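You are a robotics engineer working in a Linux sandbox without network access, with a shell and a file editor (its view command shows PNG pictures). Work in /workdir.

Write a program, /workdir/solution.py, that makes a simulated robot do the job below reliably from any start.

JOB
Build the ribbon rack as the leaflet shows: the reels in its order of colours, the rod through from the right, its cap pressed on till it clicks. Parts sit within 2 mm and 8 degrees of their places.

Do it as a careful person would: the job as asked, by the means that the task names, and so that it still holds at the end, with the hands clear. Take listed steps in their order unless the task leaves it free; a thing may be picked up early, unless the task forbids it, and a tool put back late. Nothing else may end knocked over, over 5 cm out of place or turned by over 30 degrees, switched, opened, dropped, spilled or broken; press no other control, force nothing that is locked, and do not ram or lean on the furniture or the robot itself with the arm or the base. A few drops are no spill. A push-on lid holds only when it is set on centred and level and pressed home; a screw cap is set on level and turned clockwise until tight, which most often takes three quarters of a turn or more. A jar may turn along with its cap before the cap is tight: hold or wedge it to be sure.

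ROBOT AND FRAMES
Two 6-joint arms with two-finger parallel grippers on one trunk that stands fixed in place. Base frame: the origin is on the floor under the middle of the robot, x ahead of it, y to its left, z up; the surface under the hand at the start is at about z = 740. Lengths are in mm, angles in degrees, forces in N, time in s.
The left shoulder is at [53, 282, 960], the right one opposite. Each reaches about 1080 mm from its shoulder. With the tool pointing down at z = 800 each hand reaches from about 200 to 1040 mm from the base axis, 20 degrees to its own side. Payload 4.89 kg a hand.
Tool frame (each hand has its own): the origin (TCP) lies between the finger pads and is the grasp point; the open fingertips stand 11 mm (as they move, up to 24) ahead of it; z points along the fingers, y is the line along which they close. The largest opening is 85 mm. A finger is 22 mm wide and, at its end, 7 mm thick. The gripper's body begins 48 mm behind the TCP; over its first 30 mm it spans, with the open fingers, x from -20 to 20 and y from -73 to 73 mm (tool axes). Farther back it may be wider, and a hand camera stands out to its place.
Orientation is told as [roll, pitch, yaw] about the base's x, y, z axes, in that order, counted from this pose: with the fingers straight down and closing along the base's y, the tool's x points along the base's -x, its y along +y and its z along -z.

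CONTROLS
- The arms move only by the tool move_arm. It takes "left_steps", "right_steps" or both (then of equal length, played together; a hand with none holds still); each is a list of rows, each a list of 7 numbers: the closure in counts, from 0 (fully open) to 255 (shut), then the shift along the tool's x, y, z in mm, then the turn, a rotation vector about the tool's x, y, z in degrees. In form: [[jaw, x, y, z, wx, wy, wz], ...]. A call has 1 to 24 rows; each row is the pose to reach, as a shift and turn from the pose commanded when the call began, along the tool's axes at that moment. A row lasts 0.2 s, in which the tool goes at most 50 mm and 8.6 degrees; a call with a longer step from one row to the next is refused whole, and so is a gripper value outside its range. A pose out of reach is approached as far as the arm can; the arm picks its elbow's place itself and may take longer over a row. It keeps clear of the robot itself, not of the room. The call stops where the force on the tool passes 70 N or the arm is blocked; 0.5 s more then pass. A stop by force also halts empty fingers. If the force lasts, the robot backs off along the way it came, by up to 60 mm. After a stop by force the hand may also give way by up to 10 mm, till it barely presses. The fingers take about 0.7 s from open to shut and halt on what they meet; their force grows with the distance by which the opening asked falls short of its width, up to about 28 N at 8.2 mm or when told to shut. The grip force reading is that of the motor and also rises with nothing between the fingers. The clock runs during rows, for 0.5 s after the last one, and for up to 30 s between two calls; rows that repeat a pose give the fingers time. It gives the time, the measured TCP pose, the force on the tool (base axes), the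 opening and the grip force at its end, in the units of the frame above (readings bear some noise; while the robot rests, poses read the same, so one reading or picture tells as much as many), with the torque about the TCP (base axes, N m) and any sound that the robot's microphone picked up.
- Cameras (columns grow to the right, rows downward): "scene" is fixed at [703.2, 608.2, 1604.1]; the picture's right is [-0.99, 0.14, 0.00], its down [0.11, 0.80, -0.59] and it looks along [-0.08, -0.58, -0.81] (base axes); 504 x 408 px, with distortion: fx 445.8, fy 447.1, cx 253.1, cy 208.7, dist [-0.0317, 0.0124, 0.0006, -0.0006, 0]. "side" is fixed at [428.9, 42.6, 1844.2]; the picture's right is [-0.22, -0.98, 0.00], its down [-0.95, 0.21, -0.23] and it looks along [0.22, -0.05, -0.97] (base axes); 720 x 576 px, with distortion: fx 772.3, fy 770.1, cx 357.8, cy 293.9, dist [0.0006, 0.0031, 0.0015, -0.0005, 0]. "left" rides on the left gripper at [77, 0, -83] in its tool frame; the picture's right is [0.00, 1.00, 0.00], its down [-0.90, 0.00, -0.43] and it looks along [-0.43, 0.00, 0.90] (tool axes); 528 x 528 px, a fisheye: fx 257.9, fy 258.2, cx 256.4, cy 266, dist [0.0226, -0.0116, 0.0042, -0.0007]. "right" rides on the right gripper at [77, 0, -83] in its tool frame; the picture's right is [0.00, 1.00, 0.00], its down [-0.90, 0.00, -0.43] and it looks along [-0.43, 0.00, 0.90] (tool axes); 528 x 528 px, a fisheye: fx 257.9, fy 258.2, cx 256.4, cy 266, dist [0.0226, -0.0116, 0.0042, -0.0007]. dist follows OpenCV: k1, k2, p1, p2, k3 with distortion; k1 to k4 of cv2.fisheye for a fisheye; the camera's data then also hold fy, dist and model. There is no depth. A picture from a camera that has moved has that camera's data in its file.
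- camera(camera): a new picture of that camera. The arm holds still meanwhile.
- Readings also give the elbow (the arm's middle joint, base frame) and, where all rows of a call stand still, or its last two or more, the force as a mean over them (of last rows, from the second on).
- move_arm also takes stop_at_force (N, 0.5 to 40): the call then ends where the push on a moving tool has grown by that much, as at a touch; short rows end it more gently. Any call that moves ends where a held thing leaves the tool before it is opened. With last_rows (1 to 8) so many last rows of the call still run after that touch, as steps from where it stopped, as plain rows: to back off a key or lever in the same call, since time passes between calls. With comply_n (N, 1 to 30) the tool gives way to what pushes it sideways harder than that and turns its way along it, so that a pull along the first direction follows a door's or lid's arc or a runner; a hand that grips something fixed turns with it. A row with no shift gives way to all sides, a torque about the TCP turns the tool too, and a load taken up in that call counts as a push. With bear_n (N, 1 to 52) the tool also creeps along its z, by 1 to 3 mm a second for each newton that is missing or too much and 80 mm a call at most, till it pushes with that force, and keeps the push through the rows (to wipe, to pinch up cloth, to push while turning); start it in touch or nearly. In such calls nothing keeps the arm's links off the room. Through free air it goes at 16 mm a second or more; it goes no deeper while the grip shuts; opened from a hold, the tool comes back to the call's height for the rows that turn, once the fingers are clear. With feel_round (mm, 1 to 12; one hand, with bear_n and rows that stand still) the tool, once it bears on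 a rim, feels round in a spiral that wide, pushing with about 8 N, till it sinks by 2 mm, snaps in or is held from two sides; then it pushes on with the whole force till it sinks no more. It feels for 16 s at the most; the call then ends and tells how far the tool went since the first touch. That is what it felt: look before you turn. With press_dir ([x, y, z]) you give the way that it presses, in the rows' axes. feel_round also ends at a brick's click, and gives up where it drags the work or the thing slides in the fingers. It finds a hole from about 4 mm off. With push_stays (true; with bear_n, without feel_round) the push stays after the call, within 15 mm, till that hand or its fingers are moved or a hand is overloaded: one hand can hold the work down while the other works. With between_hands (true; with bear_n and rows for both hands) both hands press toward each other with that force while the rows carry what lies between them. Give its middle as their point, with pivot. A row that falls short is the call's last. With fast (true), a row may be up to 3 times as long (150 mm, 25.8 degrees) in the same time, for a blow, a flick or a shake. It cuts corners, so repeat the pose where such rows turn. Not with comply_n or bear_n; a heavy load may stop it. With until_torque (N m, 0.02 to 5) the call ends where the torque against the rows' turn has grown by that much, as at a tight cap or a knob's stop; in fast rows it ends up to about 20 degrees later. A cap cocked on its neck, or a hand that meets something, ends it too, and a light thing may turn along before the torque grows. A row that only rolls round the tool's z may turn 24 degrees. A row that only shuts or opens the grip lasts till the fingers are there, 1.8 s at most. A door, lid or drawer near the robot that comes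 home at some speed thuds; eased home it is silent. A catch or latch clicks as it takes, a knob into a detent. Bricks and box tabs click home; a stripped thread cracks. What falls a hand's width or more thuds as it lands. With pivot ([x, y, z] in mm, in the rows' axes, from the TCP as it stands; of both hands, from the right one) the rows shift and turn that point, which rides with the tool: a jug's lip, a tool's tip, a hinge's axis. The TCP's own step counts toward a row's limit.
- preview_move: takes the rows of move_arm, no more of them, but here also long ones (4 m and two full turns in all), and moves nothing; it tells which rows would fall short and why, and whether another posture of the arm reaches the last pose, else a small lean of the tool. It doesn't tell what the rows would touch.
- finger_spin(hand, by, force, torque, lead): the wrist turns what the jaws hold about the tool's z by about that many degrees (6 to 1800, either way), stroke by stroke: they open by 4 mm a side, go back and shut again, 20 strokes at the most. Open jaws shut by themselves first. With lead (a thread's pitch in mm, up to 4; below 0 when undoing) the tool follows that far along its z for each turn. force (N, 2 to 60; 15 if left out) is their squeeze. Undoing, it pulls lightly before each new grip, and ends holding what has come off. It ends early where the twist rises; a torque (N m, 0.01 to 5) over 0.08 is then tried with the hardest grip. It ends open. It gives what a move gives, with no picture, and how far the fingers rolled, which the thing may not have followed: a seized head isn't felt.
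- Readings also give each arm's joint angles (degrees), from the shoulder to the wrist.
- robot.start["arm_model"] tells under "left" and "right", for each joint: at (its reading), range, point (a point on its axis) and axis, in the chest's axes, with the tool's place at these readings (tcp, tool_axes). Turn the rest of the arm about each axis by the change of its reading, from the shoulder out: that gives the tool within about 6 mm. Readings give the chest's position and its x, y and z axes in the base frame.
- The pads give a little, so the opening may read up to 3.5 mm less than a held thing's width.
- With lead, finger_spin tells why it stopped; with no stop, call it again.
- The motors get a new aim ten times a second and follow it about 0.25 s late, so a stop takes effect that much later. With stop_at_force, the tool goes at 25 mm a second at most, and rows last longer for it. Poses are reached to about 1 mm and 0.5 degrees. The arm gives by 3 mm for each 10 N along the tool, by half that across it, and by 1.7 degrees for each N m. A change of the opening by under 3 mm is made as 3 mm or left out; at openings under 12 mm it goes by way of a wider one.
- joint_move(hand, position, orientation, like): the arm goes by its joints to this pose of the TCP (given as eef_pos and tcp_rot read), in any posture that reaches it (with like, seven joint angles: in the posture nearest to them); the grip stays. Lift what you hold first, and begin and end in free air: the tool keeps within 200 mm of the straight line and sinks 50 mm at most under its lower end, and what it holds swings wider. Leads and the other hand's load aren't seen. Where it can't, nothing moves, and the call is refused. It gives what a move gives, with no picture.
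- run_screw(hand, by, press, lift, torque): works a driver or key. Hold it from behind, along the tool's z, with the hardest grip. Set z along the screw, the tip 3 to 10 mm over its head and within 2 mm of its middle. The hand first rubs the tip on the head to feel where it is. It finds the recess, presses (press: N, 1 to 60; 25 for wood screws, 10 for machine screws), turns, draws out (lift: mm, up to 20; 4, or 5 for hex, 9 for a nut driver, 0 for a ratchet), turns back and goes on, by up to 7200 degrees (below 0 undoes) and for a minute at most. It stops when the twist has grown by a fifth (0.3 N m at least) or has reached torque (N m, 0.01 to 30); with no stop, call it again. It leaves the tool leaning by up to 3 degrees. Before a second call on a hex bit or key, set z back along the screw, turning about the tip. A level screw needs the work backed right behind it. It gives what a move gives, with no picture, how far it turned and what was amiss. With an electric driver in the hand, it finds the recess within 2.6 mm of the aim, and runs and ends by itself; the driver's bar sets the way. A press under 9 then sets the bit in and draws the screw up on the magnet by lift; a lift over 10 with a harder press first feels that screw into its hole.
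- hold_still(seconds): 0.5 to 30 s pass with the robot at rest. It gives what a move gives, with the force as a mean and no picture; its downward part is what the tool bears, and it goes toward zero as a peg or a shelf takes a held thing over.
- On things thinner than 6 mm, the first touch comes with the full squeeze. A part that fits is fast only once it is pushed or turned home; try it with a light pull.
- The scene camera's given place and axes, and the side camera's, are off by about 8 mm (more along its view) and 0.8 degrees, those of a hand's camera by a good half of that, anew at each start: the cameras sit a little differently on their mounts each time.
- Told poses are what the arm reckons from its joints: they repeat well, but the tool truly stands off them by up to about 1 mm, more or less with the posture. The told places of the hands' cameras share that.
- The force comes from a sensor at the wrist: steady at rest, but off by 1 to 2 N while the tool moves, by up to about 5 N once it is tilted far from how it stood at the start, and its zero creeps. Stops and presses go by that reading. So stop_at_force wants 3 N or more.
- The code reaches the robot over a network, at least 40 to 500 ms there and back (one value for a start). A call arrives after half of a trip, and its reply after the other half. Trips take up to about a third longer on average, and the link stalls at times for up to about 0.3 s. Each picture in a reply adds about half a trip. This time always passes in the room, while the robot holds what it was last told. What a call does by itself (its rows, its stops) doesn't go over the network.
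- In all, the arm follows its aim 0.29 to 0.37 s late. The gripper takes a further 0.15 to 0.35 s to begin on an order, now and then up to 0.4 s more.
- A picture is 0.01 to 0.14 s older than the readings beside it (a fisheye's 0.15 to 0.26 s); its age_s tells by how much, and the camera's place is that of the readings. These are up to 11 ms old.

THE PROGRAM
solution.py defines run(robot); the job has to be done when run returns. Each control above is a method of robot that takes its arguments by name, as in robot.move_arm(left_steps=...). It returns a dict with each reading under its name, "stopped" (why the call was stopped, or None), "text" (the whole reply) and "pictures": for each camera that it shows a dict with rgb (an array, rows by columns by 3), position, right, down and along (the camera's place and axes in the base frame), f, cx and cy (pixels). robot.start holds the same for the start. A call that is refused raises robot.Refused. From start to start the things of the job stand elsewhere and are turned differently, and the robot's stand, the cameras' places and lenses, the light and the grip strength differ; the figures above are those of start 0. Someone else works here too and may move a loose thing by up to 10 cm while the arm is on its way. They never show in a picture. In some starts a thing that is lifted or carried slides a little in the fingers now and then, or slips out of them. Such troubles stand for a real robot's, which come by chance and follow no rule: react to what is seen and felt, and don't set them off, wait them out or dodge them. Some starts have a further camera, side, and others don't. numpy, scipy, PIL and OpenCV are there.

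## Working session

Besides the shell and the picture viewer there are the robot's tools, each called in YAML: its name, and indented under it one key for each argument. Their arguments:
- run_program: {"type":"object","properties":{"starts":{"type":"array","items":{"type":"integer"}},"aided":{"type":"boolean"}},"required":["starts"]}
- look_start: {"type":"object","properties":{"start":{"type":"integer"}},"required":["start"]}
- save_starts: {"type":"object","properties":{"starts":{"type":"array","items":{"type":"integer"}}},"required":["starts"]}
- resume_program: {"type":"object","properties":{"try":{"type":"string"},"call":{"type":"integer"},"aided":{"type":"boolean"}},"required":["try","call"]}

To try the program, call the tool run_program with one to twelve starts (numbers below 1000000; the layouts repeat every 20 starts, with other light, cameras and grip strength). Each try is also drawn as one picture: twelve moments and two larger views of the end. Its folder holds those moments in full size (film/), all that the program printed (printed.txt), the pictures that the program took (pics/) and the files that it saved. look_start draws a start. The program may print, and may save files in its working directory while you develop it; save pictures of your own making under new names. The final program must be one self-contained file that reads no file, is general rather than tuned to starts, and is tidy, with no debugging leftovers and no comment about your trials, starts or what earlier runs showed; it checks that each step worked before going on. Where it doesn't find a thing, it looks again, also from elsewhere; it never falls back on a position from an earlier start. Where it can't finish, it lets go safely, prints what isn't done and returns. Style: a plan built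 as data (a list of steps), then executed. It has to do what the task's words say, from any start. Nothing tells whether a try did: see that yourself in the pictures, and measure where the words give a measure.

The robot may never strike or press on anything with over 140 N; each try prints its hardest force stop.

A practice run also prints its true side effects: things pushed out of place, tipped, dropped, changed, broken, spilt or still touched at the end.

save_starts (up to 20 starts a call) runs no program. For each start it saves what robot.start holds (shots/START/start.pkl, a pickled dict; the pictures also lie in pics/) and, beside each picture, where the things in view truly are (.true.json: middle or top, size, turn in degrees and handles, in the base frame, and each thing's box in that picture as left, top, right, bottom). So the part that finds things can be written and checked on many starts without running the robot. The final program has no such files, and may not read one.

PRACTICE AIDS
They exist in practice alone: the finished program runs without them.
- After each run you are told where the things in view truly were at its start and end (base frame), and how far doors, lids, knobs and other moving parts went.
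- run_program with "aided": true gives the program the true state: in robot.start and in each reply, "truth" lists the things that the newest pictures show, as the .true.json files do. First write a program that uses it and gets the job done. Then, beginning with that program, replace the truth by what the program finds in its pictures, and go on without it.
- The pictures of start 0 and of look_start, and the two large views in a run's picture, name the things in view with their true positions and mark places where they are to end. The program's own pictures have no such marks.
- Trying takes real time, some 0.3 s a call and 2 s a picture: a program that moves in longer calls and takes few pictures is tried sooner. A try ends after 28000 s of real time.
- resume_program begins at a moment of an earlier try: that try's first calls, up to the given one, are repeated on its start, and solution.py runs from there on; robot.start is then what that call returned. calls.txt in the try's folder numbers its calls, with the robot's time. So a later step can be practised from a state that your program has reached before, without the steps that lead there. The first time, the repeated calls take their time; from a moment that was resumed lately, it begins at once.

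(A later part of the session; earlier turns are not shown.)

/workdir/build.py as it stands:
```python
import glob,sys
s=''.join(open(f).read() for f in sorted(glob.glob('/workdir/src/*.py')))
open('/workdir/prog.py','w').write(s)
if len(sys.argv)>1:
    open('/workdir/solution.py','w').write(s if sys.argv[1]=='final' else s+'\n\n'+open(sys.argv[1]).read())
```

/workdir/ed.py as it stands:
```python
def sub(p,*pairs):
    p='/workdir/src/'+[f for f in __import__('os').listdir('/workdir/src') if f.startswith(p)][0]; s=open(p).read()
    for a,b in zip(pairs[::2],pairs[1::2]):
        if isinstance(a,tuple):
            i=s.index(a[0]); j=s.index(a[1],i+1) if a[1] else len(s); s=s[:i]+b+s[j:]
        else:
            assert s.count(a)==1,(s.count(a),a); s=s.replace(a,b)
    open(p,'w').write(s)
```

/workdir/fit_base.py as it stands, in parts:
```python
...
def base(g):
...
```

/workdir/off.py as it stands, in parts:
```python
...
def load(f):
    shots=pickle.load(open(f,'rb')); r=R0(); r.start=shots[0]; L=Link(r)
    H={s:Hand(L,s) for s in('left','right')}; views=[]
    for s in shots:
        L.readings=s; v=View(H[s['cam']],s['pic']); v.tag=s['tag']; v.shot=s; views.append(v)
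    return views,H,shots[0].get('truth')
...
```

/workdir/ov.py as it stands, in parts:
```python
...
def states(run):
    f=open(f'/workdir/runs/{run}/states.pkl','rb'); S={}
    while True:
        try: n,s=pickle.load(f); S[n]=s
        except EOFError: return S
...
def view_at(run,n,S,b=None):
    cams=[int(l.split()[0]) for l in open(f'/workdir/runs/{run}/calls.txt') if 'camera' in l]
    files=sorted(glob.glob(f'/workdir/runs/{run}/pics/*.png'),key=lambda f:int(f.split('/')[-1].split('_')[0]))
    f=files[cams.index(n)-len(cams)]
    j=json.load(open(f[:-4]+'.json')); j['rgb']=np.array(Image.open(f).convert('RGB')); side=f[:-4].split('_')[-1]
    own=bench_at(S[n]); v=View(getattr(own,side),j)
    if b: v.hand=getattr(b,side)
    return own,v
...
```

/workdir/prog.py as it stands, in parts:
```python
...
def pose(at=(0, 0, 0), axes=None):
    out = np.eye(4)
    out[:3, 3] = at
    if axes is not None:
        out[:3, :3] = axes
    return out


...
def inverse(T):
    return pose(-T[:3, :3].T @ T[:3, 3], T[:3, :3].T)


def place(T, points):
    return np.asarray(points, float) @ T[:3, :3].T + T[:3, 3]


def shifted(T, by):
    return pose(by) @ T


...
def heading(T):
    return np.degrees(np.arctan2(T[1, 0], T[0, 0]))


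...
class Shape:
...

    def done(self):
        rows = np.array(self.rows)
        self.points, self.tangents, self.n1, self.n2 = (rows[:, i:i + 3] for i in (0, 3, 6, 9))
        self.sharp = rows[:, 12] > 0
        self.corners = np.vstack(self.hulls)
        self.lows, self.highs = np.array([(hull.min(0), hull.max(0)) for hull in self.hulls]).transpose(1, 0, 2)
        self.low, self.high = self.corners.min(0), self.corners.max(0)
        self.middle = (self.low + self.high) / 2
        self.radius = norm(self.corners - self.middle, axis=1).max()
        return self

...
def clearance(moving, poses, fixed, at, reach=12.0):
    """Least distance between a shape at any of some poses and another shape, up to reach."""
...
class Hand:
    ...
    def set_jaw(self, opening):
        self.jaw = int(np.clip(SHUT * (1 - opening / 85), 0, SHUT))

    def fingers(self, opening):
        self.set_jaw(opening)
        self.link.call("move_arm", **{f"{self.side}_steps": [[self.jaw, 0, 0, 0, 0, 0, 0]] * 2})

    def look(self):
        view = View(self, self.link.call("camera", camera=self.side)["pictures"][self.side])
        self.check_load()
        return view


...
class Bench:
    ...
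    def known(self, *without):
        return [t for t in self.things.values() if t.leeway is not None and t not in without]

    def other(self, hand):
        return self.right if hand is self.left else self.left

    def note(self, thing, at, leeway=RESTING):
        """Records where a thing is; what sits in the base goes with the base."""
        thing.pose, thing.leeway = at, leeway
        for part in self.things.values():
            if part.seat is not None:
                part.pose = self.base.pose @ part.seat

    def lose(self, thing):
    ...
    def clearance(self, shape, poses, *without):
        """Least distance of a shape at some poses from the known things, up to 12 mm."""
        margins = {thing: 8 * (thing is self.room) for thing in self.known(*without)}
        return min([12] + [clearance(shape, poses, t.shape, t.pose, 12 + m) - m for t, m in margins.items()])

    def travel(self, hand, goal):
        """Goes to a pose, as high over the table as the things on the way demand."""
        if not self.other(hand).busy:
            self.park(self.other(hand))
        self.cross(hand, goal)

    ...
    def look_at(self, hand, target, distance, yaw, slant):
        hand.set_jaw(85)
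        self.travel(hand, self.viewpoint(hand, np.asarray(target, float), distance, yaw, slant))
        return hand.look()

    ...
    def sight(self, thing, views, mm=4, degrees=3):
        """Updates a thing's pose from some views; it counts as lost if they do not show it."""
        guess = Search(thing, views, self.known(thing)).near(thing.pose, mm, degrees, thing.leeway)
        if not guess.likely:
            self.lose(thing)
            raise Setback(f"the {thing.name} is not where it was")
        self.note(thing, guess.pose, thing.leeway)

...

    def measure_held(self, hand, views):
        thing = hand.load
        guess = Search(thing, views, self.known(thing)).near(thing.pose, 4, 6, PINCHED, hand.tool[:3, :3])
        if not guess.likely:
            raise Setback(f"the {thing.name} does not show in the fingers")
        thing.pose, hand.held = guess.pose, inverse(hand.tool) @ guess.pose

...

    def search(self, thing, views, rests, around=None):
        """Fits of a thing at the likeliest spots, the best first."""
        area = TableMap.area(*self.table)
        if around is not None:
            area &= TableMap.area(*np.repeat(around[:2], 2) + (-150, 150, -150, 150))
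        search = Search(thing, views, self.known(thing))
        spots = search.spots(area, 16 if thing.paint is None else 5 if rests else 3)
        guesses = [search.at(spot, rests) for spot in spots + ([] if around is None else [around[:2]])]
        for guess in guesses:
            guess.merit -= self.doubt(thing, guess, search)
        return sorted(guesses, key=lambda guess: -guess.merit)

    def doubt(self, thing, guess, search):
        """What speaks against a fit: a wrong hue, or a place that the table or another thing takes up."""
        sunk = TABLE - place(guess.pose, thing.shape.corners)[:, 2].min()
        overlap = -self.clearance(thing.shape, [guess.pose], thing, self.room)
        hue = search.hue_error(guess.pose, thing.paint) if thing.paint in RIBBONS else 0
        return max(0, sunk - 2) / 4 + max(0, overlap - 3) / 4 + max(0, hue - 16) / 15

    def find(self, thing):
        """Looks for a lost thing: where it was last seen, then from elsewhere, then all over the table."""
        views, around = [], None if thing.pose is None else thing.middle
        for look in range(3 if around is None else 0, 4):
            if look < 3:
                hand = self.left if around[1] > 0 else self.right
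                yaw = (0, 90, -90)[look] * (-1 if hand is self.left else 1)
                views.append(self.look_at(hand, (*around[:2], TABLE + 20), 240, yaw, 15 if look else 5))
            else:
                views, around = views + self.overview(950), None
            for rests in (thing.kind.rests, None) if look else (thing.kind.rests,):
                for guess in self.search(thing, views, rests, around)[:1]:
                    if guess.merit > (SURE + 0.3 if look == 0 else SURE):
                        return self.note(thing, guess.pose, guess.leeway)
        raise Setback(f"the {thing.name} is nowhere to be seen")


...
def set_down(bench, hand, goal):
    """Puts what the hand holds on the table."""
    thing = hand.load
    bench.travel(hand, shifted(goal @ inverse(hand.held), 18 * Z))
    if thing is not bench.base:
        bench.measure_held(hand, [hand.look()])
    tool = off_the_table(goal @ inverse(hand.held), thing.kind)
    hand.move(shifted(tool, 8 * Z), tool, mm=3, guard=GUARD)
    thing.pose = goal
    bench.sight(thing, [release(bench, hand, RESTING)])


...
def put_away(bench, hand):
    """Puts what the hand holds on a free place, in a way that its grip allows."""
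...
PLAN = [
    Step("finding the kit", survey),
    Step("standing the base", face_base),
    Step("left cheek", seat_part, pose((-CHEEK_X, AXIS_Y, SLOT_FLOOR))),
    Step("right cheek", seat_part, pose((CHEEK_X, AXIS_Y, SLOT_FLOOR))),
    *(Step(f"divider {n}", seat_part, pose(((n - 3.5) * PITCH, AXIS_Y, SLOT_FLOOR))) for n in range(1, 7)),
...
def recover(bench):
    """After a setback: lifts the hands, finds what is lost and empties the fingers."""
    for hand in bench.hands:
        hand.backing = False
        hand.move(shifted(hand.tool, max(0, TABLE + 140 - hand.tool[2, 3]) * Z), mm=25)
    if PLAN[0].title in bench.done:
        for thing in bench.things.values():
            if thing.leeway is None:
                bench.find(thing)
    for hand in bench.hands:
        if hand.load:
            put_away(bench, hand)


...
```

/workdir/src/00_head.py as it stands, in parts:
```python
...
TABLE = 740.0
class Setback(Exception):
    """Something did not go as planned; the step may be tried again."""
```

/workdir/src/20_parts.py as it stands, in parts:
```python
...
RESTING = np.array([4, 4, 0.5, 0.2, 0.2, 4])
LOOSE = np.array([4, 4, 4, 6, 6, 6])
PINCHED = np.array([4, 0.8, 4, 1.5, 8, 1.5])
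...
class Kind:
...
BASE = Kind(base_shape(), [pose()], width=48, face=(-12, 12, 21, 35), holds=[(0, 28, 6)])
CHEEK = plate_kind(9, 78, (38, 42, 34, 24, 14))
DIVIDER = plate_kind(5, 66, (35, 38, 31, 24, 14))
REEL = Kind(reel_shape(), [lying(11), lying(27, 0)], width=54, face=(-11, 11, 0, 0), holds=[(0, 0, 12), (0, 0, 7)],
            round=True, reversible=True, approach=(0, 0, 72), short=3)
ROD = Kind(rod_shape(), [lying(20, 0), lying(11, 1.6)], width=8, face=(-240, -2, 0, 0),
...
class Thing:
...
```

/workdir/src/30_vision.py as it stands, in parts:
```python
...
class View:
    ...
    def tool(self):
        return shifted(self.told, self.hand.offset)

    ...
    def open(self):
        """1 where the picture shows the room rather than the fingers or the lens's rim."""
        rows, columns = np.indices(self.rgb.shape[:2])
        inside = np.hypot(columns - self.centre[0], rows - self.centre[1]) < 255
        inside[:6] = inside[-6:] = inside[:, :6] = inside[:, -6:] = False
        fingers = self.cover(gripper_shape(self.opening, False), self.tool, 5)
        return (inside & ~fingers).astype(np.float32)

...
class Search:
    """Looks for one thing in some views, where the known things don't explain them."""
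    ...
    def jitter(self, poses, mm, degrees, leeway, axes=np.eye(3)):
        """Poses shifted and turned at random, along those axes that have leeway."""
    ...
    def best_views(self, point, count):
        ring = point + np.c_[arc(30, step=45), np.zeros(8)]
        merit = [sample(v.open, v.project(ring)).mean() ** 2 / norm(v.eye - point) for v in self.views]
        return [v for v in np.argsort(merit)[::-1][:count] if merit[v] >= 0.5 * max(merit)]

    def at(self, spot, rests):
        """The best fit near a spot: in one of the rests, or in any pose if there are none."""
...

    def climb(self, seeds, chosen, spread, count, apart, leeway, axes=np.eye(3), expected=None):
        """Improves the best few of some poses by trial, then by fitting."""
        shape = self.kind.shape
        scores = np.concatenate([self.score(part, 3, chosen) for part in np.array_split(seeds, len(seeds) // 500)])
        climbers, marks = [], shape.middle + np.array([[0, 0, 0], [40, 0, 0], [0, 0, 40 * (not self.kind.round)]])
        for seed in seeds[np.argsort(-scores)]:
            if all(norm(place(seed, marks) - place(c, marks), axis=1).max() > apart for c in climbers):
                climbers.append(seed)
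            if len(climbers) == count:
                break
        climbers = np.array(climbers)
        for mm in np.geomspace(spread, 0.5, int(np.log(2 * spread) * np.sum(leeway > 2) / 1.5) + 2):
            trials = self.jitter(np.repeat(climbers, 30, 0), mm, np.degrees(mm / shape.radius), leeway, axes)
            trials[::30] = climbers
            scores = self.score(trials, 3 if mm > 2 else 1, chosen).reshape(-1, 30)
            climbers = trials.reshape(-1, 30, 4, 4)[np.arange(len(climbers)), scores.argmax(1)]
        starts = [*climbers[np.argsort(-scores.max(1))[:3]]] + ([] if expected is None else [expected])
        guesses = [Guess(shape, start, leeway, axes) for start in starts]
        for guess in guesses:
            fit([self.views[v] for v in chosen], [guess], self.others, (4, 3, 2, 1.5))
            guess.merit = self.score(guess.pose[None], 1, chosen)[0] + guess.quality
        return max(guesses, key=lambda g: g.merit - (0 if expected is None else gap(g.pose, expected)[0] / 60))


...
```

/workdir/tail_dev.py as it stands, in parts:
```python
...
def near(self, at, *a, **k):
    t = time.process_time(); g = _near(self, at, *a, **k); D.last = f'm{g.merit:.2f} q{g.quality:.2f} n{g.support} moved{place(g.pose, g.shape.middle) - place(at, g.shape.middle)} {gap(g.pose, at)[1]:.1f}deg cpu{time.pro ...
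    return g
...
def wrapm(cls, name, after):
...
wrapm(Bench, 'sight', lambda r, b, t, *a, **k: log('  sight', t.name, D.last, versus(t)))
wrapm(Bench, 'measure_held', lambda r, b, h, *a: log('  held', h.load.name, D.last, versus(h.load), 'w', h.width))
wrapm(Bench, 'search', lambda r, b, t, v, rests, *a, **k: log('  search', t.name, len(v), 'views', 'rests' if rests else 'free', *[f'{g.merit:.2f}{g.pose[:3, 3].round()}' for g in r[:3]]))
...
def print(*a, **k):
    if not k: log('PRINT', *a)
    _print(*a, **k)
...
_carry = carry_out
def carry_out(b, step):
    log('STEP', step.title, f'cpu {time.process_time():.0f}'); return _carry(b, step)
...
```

```bash
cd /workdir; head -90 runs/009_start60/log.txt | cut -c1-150
```

```text
[187 0s] STEP red reel cpu 1
[187 0s]   grip red reel right c5.8 t49/41 s0
[191 440s]   sight red reel m2.06 q0.87 n89 moved[ 0.  -0.1  0.4] 0.1deg cpu0.2 err[-0.5  0.7  0.8]
[193 444s]   sight red reel m1.51 q0.56 n38 moved[-0.3 -0.  -0.1] 0.0deg cpu0.1 err[-0.8  0.6  0.7]
[194 448s]   fingers right 0 -> 54.1
[197 456s]   held red reel m1.38 q0.92 n57 moved[ 0.4 -0.   0.7] 0.3deg cpu0.1 err[ 0.1 -0.1  1.8] w 53.6
[197 456s]   sight base m0.95 q0.86 n42 moved[-0.9  0.1  0. ] 0.4deg cpu0.2 err[-0.4  0.6  0.4]
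[199 458s]   held red reel m1.37 q0.90 n56 moved[ 0.1 -0.  -0.1] 0.0deg cpu0.1 err[0.3 0.  1.7] w 53.6
[199 458s]   sight base m0.94 q0.86 n43 moved[-0.1 -0.3  0.1] 0.1deg cpu0.2 err[-0.5  0.3  0.5]
[202 468s]   fingers right 60 -> 60.5
[204 470s]   sight base m0.94 q0.80 n65 moved[-0.2 -0.1  0.1] 0.1deg cpu0.2 err[-0.7  0.2  0.7]
[204 470s]   shows red reel True q0.90 n63 [-0.   0.1 -0. ] err[-0.4  0.2  0.9]
[204 470s] STEP orange reel cpu 3
[204 470s]   grip orange reel right c6.2 t49/41 s0
[207 481s]   sight orange reel m2.15 q0.88 n90 moved[-0.   0.3  0.4] 0.1deg cpu0.1 err[-1.3 -0.4  0.7]
[209 485s]   sight orange reel m1.47 q0.65 n43 moved[-0.4 -0.4  0. ] 0.0deg cpu0.1 err[-1.7 -0.8  0.7]
[210 489s]   fingers right 0 -> 54.1
[213 497s]   held orange reel m1.36 q0.87 n54 moved[0.4 0.1 0. ] 1.0deg cpu0.1 err[0.  0.4 2.3] w 54.1
[213 497s]   sight base m1.02 q0.81 n61 moved[ 0.1 -0.   0.1] 0.1deg cpu0.2 err[-0.7  0.2  0.7]
[216 507s]   fingers right 60 -> 60.7
[218 509s]   sight base m1.04 q0.80 n78 moved[0.1 0.1 0.2] 0.1deg cpu0.2 err[-0.6  0.3  1. ]
[218 509s]   shows orange reel True q0.96 n67 [-0.2  0.   0. ] err[-0.6  0.8  1.3]
[218 509s] STEP yellow reel cpu 5
[218 509s]   grip yellow reel right c5.5 t49/41 s0
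[221 518s]   sight yellow reel m1.78 q0.70 n71 moved[0.5 1.4 0.5] 0.1deg cpu0.1 err[0.2 2.  1.1]
[223 522s]   sight yellow reel m1.78 q0.71 n47 moved[ 0.  -0.2 -0.6] 0.1deg cpu0.1 err[0.2 1.9 0.6]
[224 526s]   fingers right 0 -> 54.1
[227 533s]   held yellow reel m1.32 q0.84 n52 moved[0.4 0.1 0.2] 0.7deg cpu0.1 err[0.3 0.2 2.4] w 54.1
[227 533s]   sight base m1.10 q0.88 n92 moved[-0.2 -0.2 -0.1] 0.1deg cpu0.2 err[-0.7  0.1  0.9]
[230 543s]   fingers right 60 -> 60.7
[232 545s]   sight base m1.05 q0.80 n104 moved[ 0.3  0.2 -0. ] 0.0deg cpu0.2 err[-0.4  0.3  0.9]
[232 545s]   shows yellow reel True q0.93 n65 [-0.3  0.   0.1] err[0.1 0.1 1.1]
[232 545s] STEP green reel cpu 7
[232 545s]   grip green reel right c5.7 t49/42 s0
[234 552s]   sight green reel m2.10 q1.00 n66 moved[0.4 0.2 0.6] 0.0deg cpu0.1 err[0.2 0.4 1. ]
[236 556s]   sight green reel m1.97 q0.97 n64 moved[ 0.2 -0.2  0.4] 0.0deg cpu0.1 err[0.4 0.2 1.4]
[237 559s]   fingers right 0 -> 53.6
[240 568s]   held green reel m1.69 q0.91 n53 moved[-0.4 -0.5  0.2] 0.9deg cpu0.1 err[-0.5 -0.8  0.7] w 53.6
[240 568s]   sight base m1.23 q0.84 n137 moved[-0.2 -0.5 -0.5] 0.3deg cpu0.2 err[-0.7 -0.2  0.4]
[243 578s]   fingers right 60 -> 60.5
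[245 580s]   sight base m1.18 q0.84 n137 moved[-0.1  0.4  0.2] 0.0deg cpu0.2 err[-0.8  0.1  0.6]
[245 580s]   shows green reel True q0.76 n38 [-0.4 -0.   0.3] err[-0.7 -0.6  0.9]
[245 580s] STEP blue reel cpu 9
[245 580s]   grip blue reel right c5.4 t49/41 s0
[248 591s]   sight blue reel m1.98 q0.87 n87 moved[1.  2.  0.3] 0.0deg cpu0.1 err[0.2 1.3 0.4]
[250 595s]   sight blue reel m1.72 q0.65 n43 moved[-0.4  0.2  0.1] 0.0deg cpu0.1 err[-0.2  1.5  0.5]
[251 598s]   fingers right 0 -> 53.6
[254 606s]   held blue reel m1.43 q0.91 n53 moved[0.3 0.2 0.1] 0.7deg cpu0.1 err[0.2 0.  2.3] w 53.1
[254 606s]   sight base m1.12 q0.82 n131 moved[0.6 0.5 0.2] 0.3deg cpu0.2 err[-0.2  0.6  0.7]
[257 615s]   fingers right 60 -> 60.5
[259 617s]   sight base m1.24 q0.86 n136 moved[-0.2 -0.1  0.2] 0.0deg cpu0.2 err[-0.4  0.5  1. ]
[259 617s]   shows blue reel True q0.99 n69 [-0.5  0.   0.1] err[-0.6  0.3  2. ]
[259 617s] STEP purple reel cpu 11
[259 617s]   grip purple reel right c5.9 t49/41 s0
[262 627s]   sight purple reel m1.86 q0.78 n80 moved[1.1 1.9 0.3] 0.0deg cpu0.1 err[-0.9  0.6  0.3]
[264 631s]   sight purple reel m1.34 q0.67 n44 moved[-0.3 -0.4  0.1] 0.0deg cpu0.1 err[-1.2  0.3  0.5]
[265 634s]   fingers right 0 -> 54.1
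[268 642s]   held purple reel m1.15 q0.71 n45 moved[-0.8  0.1  2. ] 0.3deg cpu0.1 err[-1.  -0.1  3.9] w 54.1
[268 642s]   sight base m0.82 q0.72 n42 moved[ 0.8 -0.4 -0.2] 0.1deg cpu0.2 err[-0.4  0.5  1. ]
[268 642s] PRINT purple reel: the base is not where it was
[272 650s]   search base 1 views rests -0.62[714. -28. 740.] -0.62[714. -28. 740.] -0.87[713. -42. 740.]
[274 656s]   search base 2 views rests -0.60[714. -28. 740.] -0.61[714. -28. 740.] -0.61[714. -28. 740.]
[274 656s]   search base 2 views free -46.73[650.  13. 687.] -50.89[668.  23. 662.] -57.43[665.  46. 649.]
[277 682s]   search base 3 views rests -0.60[714. -28. 740.] -0.60[714. -28. 740.] -0.60[714. -28. 740.]
[277 682s]   search base 3 views free -36.83[647.  -6. 685.] -49.65[659. -17. 664.] -58.25[638.  36. 637.]
[295 744s]   search base 11 views rests -0.54[714. -28. 740.] -0.58[714. -28. 740.] -0.58[714. -28. 740.]
[295 744s]   search base 11 views free -47.95[660. -41. 676.] -51.92[ 663. -111.  656.] -62.25[653. -59. 621.]
[295 744s]   find base False err[-0.4  0.5  1. ]
[295 744s] PRINT purple reel: the base is nowhere to be seen
[299 772s]   search base 1 views rests -0.92[714. -12. 741.] -0.95[712. -44. 741.] -1.05[713. -28. 741.]
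[301 780s]   search base 2 views rests -0.67[714. -28. 741.] -0.67[714. -28. 741.] -0.67[714. -28. 741.]
[301 780s]   search base 2 views free -45.21[652. -90. 692.] -49.71[638. -69. 669.] -53.07[653. -75. 657.]
[305 812s]   search base 3 views rests -0.65[713. -28. 741.] -0.65[714. -28. 741.] -0.66[714. -28. 741.]
[305 812s]   search base 3 views free -31.31[663.  26. 747.] -44.23[677.  62. 690.] -51.01[668.  51. 665.]
[323 874s]   search base 11 views rests -0.59[714. -28. 741.] -0.62[714. -28. 741.] -0.62[714. -28. 741.]
[323 874s]   search base 11 views free -40.54[656. -82. 711.] -46.61[665.  21. 669.] -46.84[669.   0. 680.]
[323 874s]   find base False err[-0.4  0.5  1. ]
[323 874s] PRINT purple reel: the base is nowhere to be seen
[327 904s]   search base 1 views rests -0.94[714. -19. 741.] -0.96[712. -44. 741.] -1.03[714. -28. 741.]
[329 912s]   search base 2 views rests -0.61[714. -28. 740.] -0.65[714. -28. 741.] -0.65[714. -28. 741.]
[329 912s]   search base 2 views free -44.65[650. -88. 694.] -52.03[638. -41. 663.] -53.70[ 648. -106.  643.]
[333 945s]   search base 3 views rests -0.64[714. -28. 741.] -0.65[714. -28. 741.] -0.65[714. -28. 741.]
[333 945s]   search base 3 views free -39.50[663.  39. 716.] -44.12[676.  61. 691.] -55.19[656.  55. 652.]
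[351 1007s]   search base 11 views rests -0.55[714. -28. 741.] -0.61[714. -28. 741.] -0.61[714. -28. 741.]
[351 1007s]   search base 11 views free -21.62[668. -24. 706.] -37.16[668. -17. 696.] -44.82[670.  -4. 688.]
[351 1007s]   find base False err[-0.4  0.5  1. ]
[351 1007s] PRINT purple reel: the base is nowhere to be seen
[355 1036s]   search base 1 views rests -0.92[712. -43. 740.] -0.94[714. -18. 741.] -1.00[714. -28. 741.]
[357 1045s]   search base 2 views rests -0.65[714. -28. 740.] -0.65[714. -28. 740.] -0.66[714. -28. 740.]
[357 1045s]   search base 2 views free -40.45[663. -59. 692.] -48.26[655. -87. 672.] -50.22[654. -50. 656.]
```

```bash
cd /workdir && export OMP_NUM_THREADS=1 OPENBLAS_NUM_THREADS=1 && head -3 runs/009_start60/calls.txt; python3 ov.py 009_start60 197 254 268 259
```

```text
1 1.6 s move_arm
2 1.9 s camera
3 4.7 s move_arm
```

View /workdir/v/a.png

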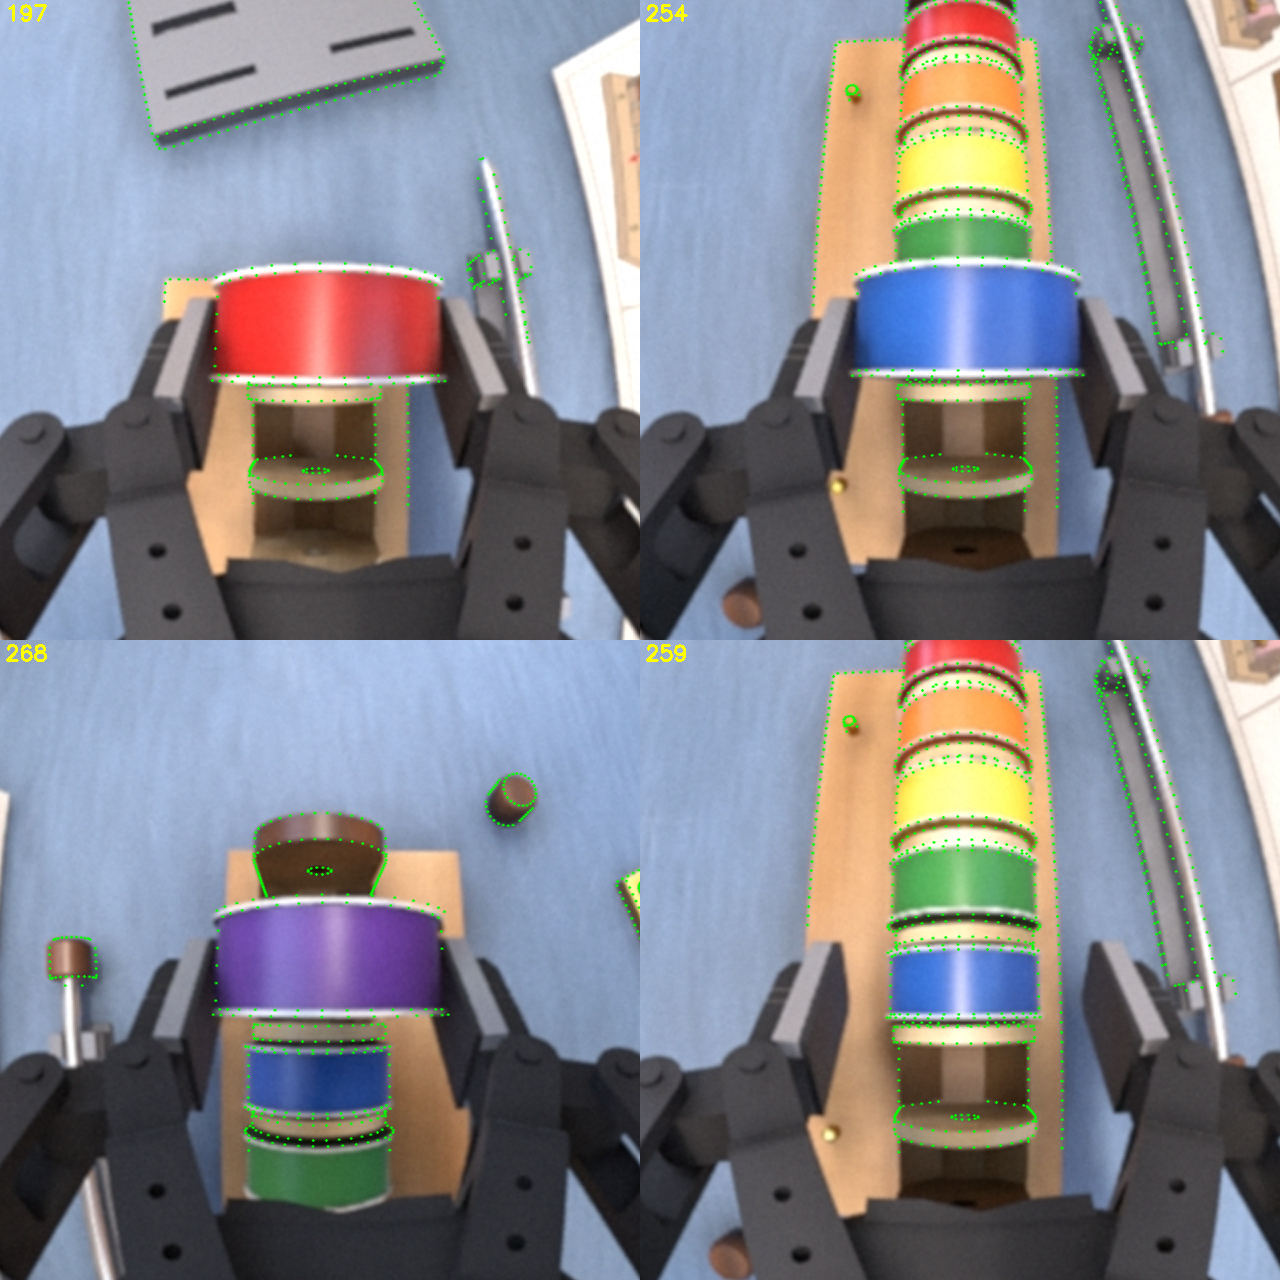

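```bash
cd /workdir && export OMP_NUM_THREADS=1 OPENBLAS_NUM_THREADS=1 && python3 - <<'E'
from ed import sub
sub('10',
"    def done(self):\n",'''    def add(self, other, at):
        back = at[:3, :3].T
        self.rows += list(np.c_[place(at, other.points), other.tangents @ back, other.n1 @ back, other.n2 @ back,
                                other.sharp])
        self.solids += [(normals @ back, offsets + normals @ back @ at[:3, 3], place(at, middle), radius)
                        for normals, offsets, middle, radius in other.solids]
        self.hulls += [place(at, hull) for hull in other.hulls]
        return self

    def done(self):
''')
sub('20',"approach=(0, 0, 72), short=3)","approach=(0, 0, 72), short=7)")
sub('30',
"    def climb(self, seeds",'''    def below(self, at):
        """The best fit of a thing that has dropped from a pose without tumbling."""
        height = place(at, self.kind.shape.corners)[:, 2].min() - TABLE
        seeds = np.array([shifted(at, (up - height) * Z) for up in self.chance.uniform(0, 45, 1500)])
        chosen = self.best_views(np.r_[at[:2, 3], TABLE + 20], 3)
        return self.climb(self.jitter(seeds, np.array([10, 10, 0]), 8, LOOSE), chosen, 6, 8, 8, LOOSE)

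    def climb(self, seeds''')
sub('50',
"""        return [t for t in self.things.values() if t.leeway is not None and t not in without]
""",'''        placed = (t for t in self.things.values() if t.pose is not None and t not in without)
        return [t for t in placed if t.leeway is not None or t is self.base]

    def riders(self, thing):
        """The parts that go with a thing: for the base, those that sit in it."""
        return [t for t in self.things.values() if t.seat is not None and thing is self.base]

    def searcher(self, thing, views):
        whole, riders = thing, self.riders(thing)
        if riders:
            shape = Shape().add(thing.shape, pose())
            for part in riders:
                shape.add(part.shape, part.seat)
            whole = Thing("rack", Kind(shape.done(), thing.kind.rests), thing.paint)
        return Search(whole, views, self.known(thing, *riders))
''',
"""        for part in self.things.values():
            if part.seat is not None:
                part.pose = self.base.pose @ part.seat
""","""        for part in self.riders(thing):
            part.pose = at @ part.seat
""",
"""        hand.set_jaw(85)
        self.travel(hand, self.viewpoint""","""        hand.set_jaw(85)
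        self.travel(hand, self.viewpoint""",
"guess = Search(thing, views, self.known(thing)).near(thing.pose, mm,","guess = self.searcher(thing, views).near(thing.pose, mm,",
"guess = Search(thing, views, self.known(thing)).near(thing.pose, 4, 6","guess = self.searcher(thing, views).near(thing.pose, 4, 6",
"        search = Search(thing, views, self.known(thing))\n","        search = self.searcher(thing, views)\n",
"""        for guess in guesses:
            guess.merit -= self.doubt""","""        if around is not None and rests and thing is not self.base:
            guesses += [search.near(thing.pose, 4, 4, LOOSE), search.below(thing.pose)]
        for guess in guesses:
            guess.merit -= self.doubt""",
"""        overlap = -self.clearance(thing.shape, [guess.pose], thing, self.room)
""","""        holders = [self.base, self.things["holder"]] if thing.kind in (CHEEK, DIVIDER) else []
        overlap = -self.clearance(thing.shape, [guess.pose], thing, self.room, *self.riders(thing), *holders)
""",
"for rests in (thing.kind.rests, None) if look else (thing.kind.rests,):","for rests in (thing.kind.rests, None) if look and thing is not self.base else (thing.kind.rests,):",
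)
sub('70',
"""    if thing is not bench.base:
        bench.measure_held(hand, [hand.look()])
""","""    if thing is not bench.base:
        bench.shows_held(hand, [hand.look()])
""")
sub('50',
("    def measure_held(self","    def search(self"),'''    def shows_held(self, hand, views):
        """Tells whether the views show the hand's load, and if so notes how it lies in the fingers."""
        thing = hand.load
        guess = self.searcher(thing, views).near(thing.pose, 4, 6, PINCHED, hand.tool[:3, :3])
        if guess.likely:
            thing.pose, hand.held = guess.pose, inverse(hand.tool) @ guess.pose
        return guess.likely

    def measure(self, hand, views):
        """Finds the held part and the base in the same pictures."""
        if not self.shows_held(hand, views):
            raise Setback(f"the {hand.load.name} does not show in the fingers")
        self.sight(self.base, views, 2, 1)

''')
sub('90',
("    if PLAN[0].title in bench.done:","def carry_out"),'''    for hand in bench.hands:
        if hand.load:
            put_away(bench, hand)
    if PLAN[0].title in bench.done:
        for thing in bench.things.values():
            if thing.leeway is None:
                bench.find(thing)


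''',"finds what is lost and empties the fingers","empties the fingers and finds what is lost")
s=open('tail_dev.py').read()
s=s.replace("wrapm(Bench, 'measure_held'","wrapm(Bench, 'shows_held'")
open('tail_dev.py','w').write(s)
E
python3 build.py; cat > t_z.py <<'E'
from ov import *
run='009_start60'; S=states(run)
for n in (197,204,213,240,254,259,268,272,274):
    b,v=view_at(run,n,S); t=time.process_time()
    g=b.searcher(b.base,[v]).near(b.base.pose,2,1,RESTING); print(n,'m%.2f q%.2f'%(g.merit,g.quality),g.support,g.pose[:3,3],round(heading(g.pose),2),round(time.process_time()-t,1))
b,v=view_at(run,272,S); t=time.process_time()
print([(round(g.merit,2),g.pose[:3,3]) for g in b.search(b.base,[v],BASE.rests,b.base.middle+(60,40,0))],time.process_time()-t)
E
python3 t_z.py
```

```text
197 m0.78 q0.66 101 [713.5  -27.41 740.49] -94.31 0.3
204 m1.08 q0.75 235 [713.21 -27.84 740.35] -94.37 0.3
213 m1.07 q0.77 196 [713.25 -27.92 741.01] -94.34 0.3
240 m1.41 q0.69 299 [713.23 -28.35 740.42] -94.63 0.3
254 m1.33 q0.75 456 [713.66 -27.44 740.37] -94.34 0.3
259 m1.53 q0.74 555 [713.46 -27.6  740.74] -94.32 0.3
268 m1.00 q0.75 228 [714.09 -27.77 740.86] -94.34 0.3
272 m1.43 q0.73 510 [713.68 -28.29 740.08] -94.44 0.3
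274 m1.29 q0.63 382 [713.82 -28.06 740.14] -94.55 0.3
[(np.float64(1.43), array([713.73, -28.31, 739.95])), (np.float64(1.43), array([713.73, -28.31, 739.96])), (np.float64(1.42), array([713.73, -28.32, 739.96])), (np.float64(1.42), array([713.74, -28.31, 739.96])), (np.float64(1.42), array([713.74, -28.31, 739.97])), (np.float64(0.88), array([741.9 ,   1.95, 739.3 ]))] 2.3978501629999998
```

```bash
cd /workdir && python3 - <<'E'
from ed import sub
sub('30',"(self.quality > 0.68 and self.support > 60)","(self.quality > 0.52 and self.support > 60)")
E
echo '{"resume":{"try":"009_start60","call":259}}' > cfg.json; python3 build.py tail_dev.py; python3 -c "import prog"
```

```text
(no output)
```

resume_program:
  try: "009_start60"
  call: 259
  aided: true

```text
start 60: the program ran to its end; ended at 1385 s after 281 calls; force stops 0; side effects: none; picture: runs/010_start60/film.png
truly, at the start (base frame, mm): rack base middle [714.0, -28.0, 758.0], turned -94.0 degrees; end cheek middle [757.0, 316.0, 784.0], turned -77.0 degrees; divider middle [658.0, 340.0, 778.0], turned -77.0 degrees; divider middle [669.0, 295.0, 778.0], turned -77.0 degrees; divider middle [690.0, 206.0, 778.0], turned -77.0 degrees; divider middle [746.0, 361.0, 778.0], turned -77.0 degrees; divider middle [767.0, 271.0, 778.0], turned -77.0 degrees; divider middle [778.0, 226.0, 778.0], turned -77.0 degrees; end cheek middle [680.0, 250.0, 784.0], turned -77.0 degrees; ribbon reel middle [622.0, -296.0, 751.0], turned 94.0 degrees; ribbon reel middle [822.0, -187.0, 751.0], turned 90.0 degrees; ribbon reel middle [708.0, -308.0, 751.0], turned 156.0 degrees; ribbon reel middle [722.0, -221.0, 751.0], turned -170.0 degrees; ribbon reel middle [883.0, -482.0, 751.0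], turned -123.0 degrees; ribbon reel middle [916.0, -274.0, 751.0], turned 147.0 degrees; ribbon reel middle [683.0, -431.0, 751.0], turned 67.0 degrees
truly, at the end (base frame, mm): rack base middle [714.0, -24.0, 758.0], turned -94.0 degrees; end cheek middle [719.0, -138.0, 787.0], turned -94.0 degrees; divider middle [724.0, -73.0, 781.0], turned -94.0 degrees; divider middle [727.0, -41.0, 781.0], turned -94.0 degrees; divider middle [733.0, 54.0, 781.0], turned -94.0 degrees; divider middle [722.0, -103.0, 781.0], turned -94.0 degrees; divider middle [729.0, -9.0, 781.0], turned -94.0 degrees; divider middle [731.0, 23.0, 781.0], turned -94.0 degrees; end cheek middle [735.0, 87.0, 787.0], turned -94.0 degrees; ribbon reel middle [734.0, 69.0, 790.0], turned -4.0 degrees; ribbon reel middle [732.0, 38.0, 790.0], turned -4.0 degrees; ribbon reel middle [730.0, 6.0, 790.0], turned 176.0 degrees; ribbon reel middle [728.0, -24.0, 789.0], turned -4.0 degrees; ribbon reel middle [725.0, -56.0, 790.0], turned 176.0 degrees; ribbon reel middle [723.0, -88.0, 790.0], turned 176.0 degrees; ribbon reel middle [721.0, -117.0, 789.0], turned -4.0 degrees
rod: the base is not where it was
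rod: the base is not where it was
rod: the base is not where it was
rod: the base is not where it was
rod: the base is not where it was
rod: the rod's knob is not where it was
rod: the rod is nowhere to be seen
rod: the rod is nowhere to be seen
not done: rod, cap, ruler, the last check
```

```bash
cd /workdir && grep -v "shows div\|shows [a-z]* reel True\|shows [a-z]* cheek True" runs/010_start60/log.txt | head -70 | cut -c1-170; grep "shows" runs/010_start60/log.txt | head -19 | cut -c1-100
```

```text
[259 0s] STEP purple reel cpu 0
[259 0s]   grip purple reel right c5.9 t49/41 s0
[262 627s]   sight purple reel m1.85 q0.76 n78 moved[1.1 1.8 0.2] 0.0deg cpu0.1 err[-0.9  0.6  0.3]
[264 631s]   sight purple reel m1.28 q0.68 n46 moved[-0.3 -0.3  0.4] 0.1deg cpu0.1 err[-1.2  0.3  0.7]
[265 634s]   fingers right 0 -> 54.1
[268 642s]   held purple reel m1.23 q0.77 n48 moved[-1.   0.1  1.6] 0.0deg cpu0.1 err[-1.5  0.3  3. ] w 54.1
[268 642s]   sight base m1.09 q0.83 n245 moved[ 0.7 -0.7 -0.5] 0.1deg cpu0.2 err[ 0.3 -0.2  0.5]
[270 645s]   held purple reel m1.21 q0.76 n47 moved[ 0.1 -0.  -0.1] 0.0deg cpu0.1 err[-0.7  0.3  2.7] w 54.1
[270 645s]   sight base m1.12 q0.85 n241 moved[-0.1  0.1 -0.1] 0.1deg cpu0.2 err[ 0.3 -0.   0.4]
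[272 652s]   ! stopped in row 20 (right hand): the force on the tool changed by as much as [] ('right', array([723.1, -80.8, 796.4]), array([-1.2,  0.5,  0.1]))
[273 654s]   fingers right 60 -> 60.7
[275 656s]   sight base m1.10 q0.74 n270 moved[ 0.  -0.  -0.1] 0.1deg cpu0.3 err[ 0.3 -0.1  0.3]
[275 656s] STEP pink reel cpu 3
[275 656s]   grip pink reel right c5.8 t45/45 s0
[278 667s]   sight pink reel m1.81 q0.79 n81 moved[0.9 0.4 0.3] 0.1deg cpu0.1 err[0.5 0.8 0.6]
[280 671s]   sight pink reel m1.89 q0.78 n46 moved[ 0.1  0.2 -0.1] 0.0deg cpu0.1 err[0.6 1.1 0.5]
[281 674s]   fingers right 0 -> 53.6
[283 680s]   held pink reel m1.10 q0.71 n44 moved[ 0.3  0.4 -0.3] 1.5deg cpu0.1 err[-0.3  0.9  1.8] w 53.6
[283 680s]   sight base m1.25 q0.70 n459 moved[-0.5  0.6  0.2] 0.3deg cpu0.3 err[-0.3  0.5  0.5]
[285 683s]   held pink reel m1.03 q0.70 n42 moved[-0.  -0.1  0.1] 0.2deg cpu0.1 err[-0.   0.1  1.5] w 53.6
[285 683s]   sight base m1.27 q0.70 n472 moved[ 0.2 -0.1  0.1] 0.2deg cpu0.3 err[-0.2  0.5  0.6]
[288 693s]   fingers right 60 -> 60.7
[290 695s]   sight base m1.37 q0.71 n529 moved[ 0.  -0.1 -0.2] 0.1deg cpu0.3 err[-0.2  0.4  0.4]
[290 695s] STEP the check before the rod cpu 5
[295 711s]   sight base m1.47 q0.77 n1525 moved[-0.6 -0.4 -0.5] 0.4deg cpu0.7 err[-0.7  0.  -0.1]
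[300 726s]   sight base m1.46 q0.71 n1413 moved[ 0.6  0.3 -0.1] 0.2deg cpu0.6 err[-0.   0.2 -0.2]
[300 726s] STEP rod cpu 8
[300 726s]   grip rod right c1.8 t0/0 s88
[302 735s]   sight rod m1.66 q0.69 n70 moved[ 1.9 -1.2  0. ] 0.5deg cpu0.1 
[304 739s]   sight rod m1.54 q0.71 n60 moved[0.3 0.3 0. ] 0.0deg cpu0.1 
[305 742s]   fingers right 0 -> 7.6
[311 755s]   held rod m1.10 q0.66 n148 moved[-1.1 -0.8 -0.7] 0.3deg cpu0.3  w 7.6
[311 755s]   sight base m1.27 q0.73 n1151 moved[0.5 0.2 0.3] 0.2deg cpu0.8 err[0.4 0.5 0.1]
[317 766s]   held rod m1.14 q0.68 n156 moved[ 0.1  0.8 -0.4] 0.1deg cpu0.3  w 7.6
[317 766s]   sight base m1.28 q0.75 n1168 moved[0.1 0.  0. ] 0.1deg cpu0.9 err[0.5 0.6 0.1]
[321 779s]   sight base m0.00 q0.00 n0 moved[0. 0. 0.] 0.0deg cpu0.2 err[0.5 0.6 0.1]
[322 783s] PRINT rod: the base is not where it was
[326 791s]   held rod m0.86 q0.54 n32 moved[ -0.2  -2.  -14.4] 0.9deg cpu0.1  w 7.6
[328 796s]   fingers right 14 -> 14.5
[330 799s]   sight rod m1.26 q0.43 n40 moved[-0.3 -0.1  0. ] 0.4deg cpu0.1 
[332 806s]   search base 1 views rests 1.59[714. -28. 741.] 1.58[714. -28. 741.] 1.58[714. -28. 741.]
[332 806s]   find base True err[-0.2  0.3  0.5]
[332 806s] STEP rod cpu 16
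[332 806s]   grip rod right c2.6 t2/4 s88
[334 822s]   sight rod m1.35 q0.47 n51 moved[0.2 0.1 0. ] 0.4deg cpu0.1 
[336 826s]   sight rod m1.30 q0.57 n48 moved[ 2.1 -0.1  0.1] 0.9deg cpu0.1 
[337 829s]   fingers right 0 -> 7.6
[344 845s]   held rod m1.07 q0.59 n133 moved[-0.9 -2.3 -4.8] 1.5deg cpu0.3  w 7.6
[344 845s]   sight base m1.25 q0.73 n1145 moved[ 0.7  0.2 -0.4] 0.3deg cpu0.9 err[0.4 0.5 0.1]
[350 857s]   held rod m1.09 q0.61 n136 moved[-0.3  1.6  1.1] 0.2deg cpu0.3  w 7.6
[350 857s]   sight base m1.25 q0.73 n1137 moved[0.1 0.2 0.1] 0.1deg cpu0.9 err[0.5 0.7 0.2]
[356 868s]   held rod m1.07 q0.60 n137 moved[-0.   0.  -0.5] 0.0deg cpu0.3  w 7.6
[356 868s]   sight base m1.27 q0.74 n1153 moved[ 0.1 -0.1 -0.2] 0.1deg cpu0.8 err[ 0.5  0.6 -0. ]
[359 880s]   ! stopped in row 6 (right hand): the force on the tool changed by as much as  [] ('right', array([ 703.3, -339.7,  806.9]), array([ 0.3,  1.1, -2.2]))
[360 880s]   sight base m0.00 q0.00 n0 moved[0. 0. 0.] 0.0deg cpu0.2 err[ 0.5 -3.4 -0. ]
[361 882s] PRINT rod: the base is not where it was
[365 891s]   held rod m0.92 q0.57 n29 moved[-0.6 -0.  -2.9] 3.3deg cpu0.1  w 7.6
[367 896s]   fingers right 14 -> 13.6
[369 899s]   sight rod m1.26 q0.35 n35 moved[ 1.2  3.5 -0. ] 1.6deg cpu0.1 
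[371 906s]   search base 1 views rests 1.55[714. -24. 741.] 1.55[714. -24. 741.] 1.54[714. -24. 741.]
[371 906s]   find base True err[-0.2  0.   0.4]
[371 906s] STEP rod cpu 30
[371 906s]   grip rod right c2.6 t2/4 s88
[373 922s]   sight rod m1.34 q0.39 n42 moved[-1.4 -2.5  0.1] 1.0deg cpu0.1 
[373 922s]   grip rod right c2.6 t2/4 s88
[375 931s]   sight rod m1.38 q0.45 n49 moved[-0.9  0.1  0.1] 0.6deg cpu0.1 
[377 935s]   sight rod m1.36 q0.60 n50 moved[0.4 0.2 0.1] 0.2deg cpu0.1 
[378 938s]   fingers right 0 -> 7.6
[384 952s]   held rod m1.16 q0.66 n149 moved[ 0.2  0.2 -2.6] 0.1deg cpu0.3  w 7.6
[384 952s]   sight base m1.27 q0.73 n1150 moved[ 0.8  0.2 -0.4] 0.2deg cpu0.9 err[0.6 0.3 0. ]
[275 656s]   shows purple reel True q0.93 n65 [ 0.4 -0.1  0.1] err[-0.7  0.1  0.4]
[290 695s]   shows pink reel True q0.75 n52 [-0.1 -0.1  0.1] err[-0.1  0.3  0.3]
[300 726s]   shows left cheek True q0.88 n169 [ 0.2 -0.1  0.3] err[ 0.6 -0.   0.1]
[300 726s]   shows right cheek True q0.87 n171 [ 0.6 -0.4  0.1] err[-1.3 -0.   0.1]
[300 726s]   shows divider 1 True q0.89 n109 [ 0.6 -0.3  0.4] err[-0.1  0.1  0.3]
[300 726s]   shows divider 2 True q0.87 n110 [0.1 0.1 0.5] err[-0.3 -0.2  0.4]
[300 726s]   shows divider 3 True q0.86 n114 [0.6 0.  0.6] err[ 0.2 -0.3  0.5]
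[300 726s]   shows divider 4 True q0.76 n90 [ 0.4 -0.   0.4] err[-0.4  0.2  0.3]
[300 726s]   shows divider 5 True q0.82 n111 [ 0.4 -0.5  0.4] err[-0.2  0.6  0.4]
[300 726s]   shows divider 6 True q0.88 n107 [ 0.5 -0.2  0.3] err[-1.4 -0.2  0.3]
[300 726s]   shows red reel True q0.85 n194 [ 0.4 -0.2  0.2] err[ 0.2 -0.1 -0. ]
[300 726s]   shows orange reel True q0.67 n155 [ 0.2 -0.2  0.1] err[-0.2  0.5 -0.1]
[300 726s]   shows yellow reel True q0.59 n136 [ 0.1 -0.1 -0.1] err[-0.6 -0.2 -0.2]
[300 726s]   shows green reel True q0.58 n135 [ 0.1 -0.2 -0.2] err[-0.2  0.1 -0.3]
[300 726s]   shows blue reel True q0.60 n145 [-0.6 -0.1  0.1] err[-0.5  0.1 -0. ]
[300 726s]   shows purple reel True q0.72 n172 [-0.3 -0.1 -0.2] err[-1.   1.1 -0.2]
[300 726s]   shows pink reel True q0.72 n164 [ 0.4 -0.3  0.1] err[-0.8 -0.3  0. ]
[474 1189s]   shows rod True q0.63 n43 [-0.8 -0.3 -1.4] 
[486 1232s]   shows rod False q0.01 n1 [-0.   0.5  0. ] 
```

```bash
cd /workdir && export OMP_NUM_THREADS=1 OPENBLAS_NUM_THREADS=1 && python3 ov.py 010_start60 304 308 310 311 321 360 -f; tail -32 runs/010_start60/log.txt | cut -c1-150
```

```text
[470 1184s]   fingers right 14 -> 14.5
[474 1189s]   sight base m1.07 q0.93 n89 moved[ 0.3 -0.1 -0.1] 0.4deg cpu0.3 err[1.9 0.7 0.5]
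[474 1189s]   shows rod True q0.63 n43 [-0.8 -0.3 -1.4] 
[477 1198s]   sight base m0.88 q0.50 n176 moved[-0.2 -0.2 -0.1] 0.4deg cpu0.3 err[1.9 0.7 0.5]
[477 1198s] PRINT rod: the base is not where it was
[481 1208s]   search base 1 views rests 1.39[714. -24. 741.] 1.38[714. -24. 741.] 1.38[714. -24. 741.]
[483 1216s]   search base 2 views rests 1.37[714. -24. 740.] 1.37[714. -24. 740.] 1.37[714. -24. 740.]
[483 1216s]   find base True err[-0.  -0.1  0.3]
[483 1216s] STEP rod cpu 87
[486 1232s]   sight base m0.77 q0.64 n61 moved[2.1 0.5 0.3] 0.1deg cpu0.4 err[2.  0.4 0.6]
[486 1232s]   shows rod False q0.01 n1 [-0.   0.5  0. ] 
[486 1232s] PRINT rod: the rod's knob is not where it was
[490 1243s]   search rod 1 views rests 0.48[ 718. -168.  751.] -0.04[ 748. -207.  765.] -1.04[ 611. -170.  760.]
[492 1249s]   search rod 2 views rests -0.09[ 746. -218.  779.] -0.57[ 714. -146.  760.] -1.07[ 611. -170.  760.]
[492 1249s]   search rod 2 views free -6.17[ 603. -173.  745.] -48.80[ 720. -154.  788.] -54.25[ 720. -152.  765.]
[495 1263s]   search rod 3 views rests -0.55[ 714. -147.  760.] -0.56[ 749. -208.  762.] -0.62[ 723. -149.  760.]
[495 1263s]   search rod 3 views free -6.17[ 603. -173.  745.] -8.72[ 721. -147.  782.] -51.13[ 705. -132.  789.]
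[513 1307s]   search rod 11 views rests 0.50[923. -37. 760.] -0.55[ 714. -147.  760.] -0.88[ 690. -132.  751.]
[513 1307s]   search rod 11 views free -0.40[ 617. -170.  753.] -8.72[ 721. -147.  782.] -60.50[ 697. -141.  750.]
[513 1307s]   find rod False 
[513 1307s] PRINT rod: the rod is nowhere to be seen
[517 1321s]   search rod 1 views rests -1.12[ 748. -134.  760.] -1.13[ 610. -169.  760.] -1.16[ 722. -153.  751.]
[519 1327s]   search rod 2 views rests -0.14[ 753. -217.  786.] -0.43[ 714. -146.  760.] -0.68[ 691. -132.  751.]
[519 1327s]   search rod 2 views free -7.77[ 601. -174.  741.] -52.28[ 716. -141.  775.] -55.17[ 716. -154.  761.]
[522 1341s]   search rod 3 views rests -0.14[ 753. -215.  787.] -0.55[ 714. -146.  760.] -0.69[ 714. -146.  760.]
[522 1341s]   search rod 3 views free -7.77[ 601. -174.  741.] -54.16[ 718. -153.  771.] -54.32[ 720. -141.  767.]
[540 1385s]   search rod 11 views rests 0.27[942. -28. 760.] -0.67[ 714. -146.  760.] -0.70[ 714. -146.  760.]
[540 1385s]   search rod 11 views free -12.34[ 616. -172.  755.] -47.21[ 716. -153.  776.] -51.03[ 715. -146.  761.]
[540 1385s]   find rod False 
[540 1385s] PRINT rod: the rod is nowhere to be seen
[540 1385s] PRINT not done: rod, cap, ruler, the last check
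[540 1385s] END cpu 123
```

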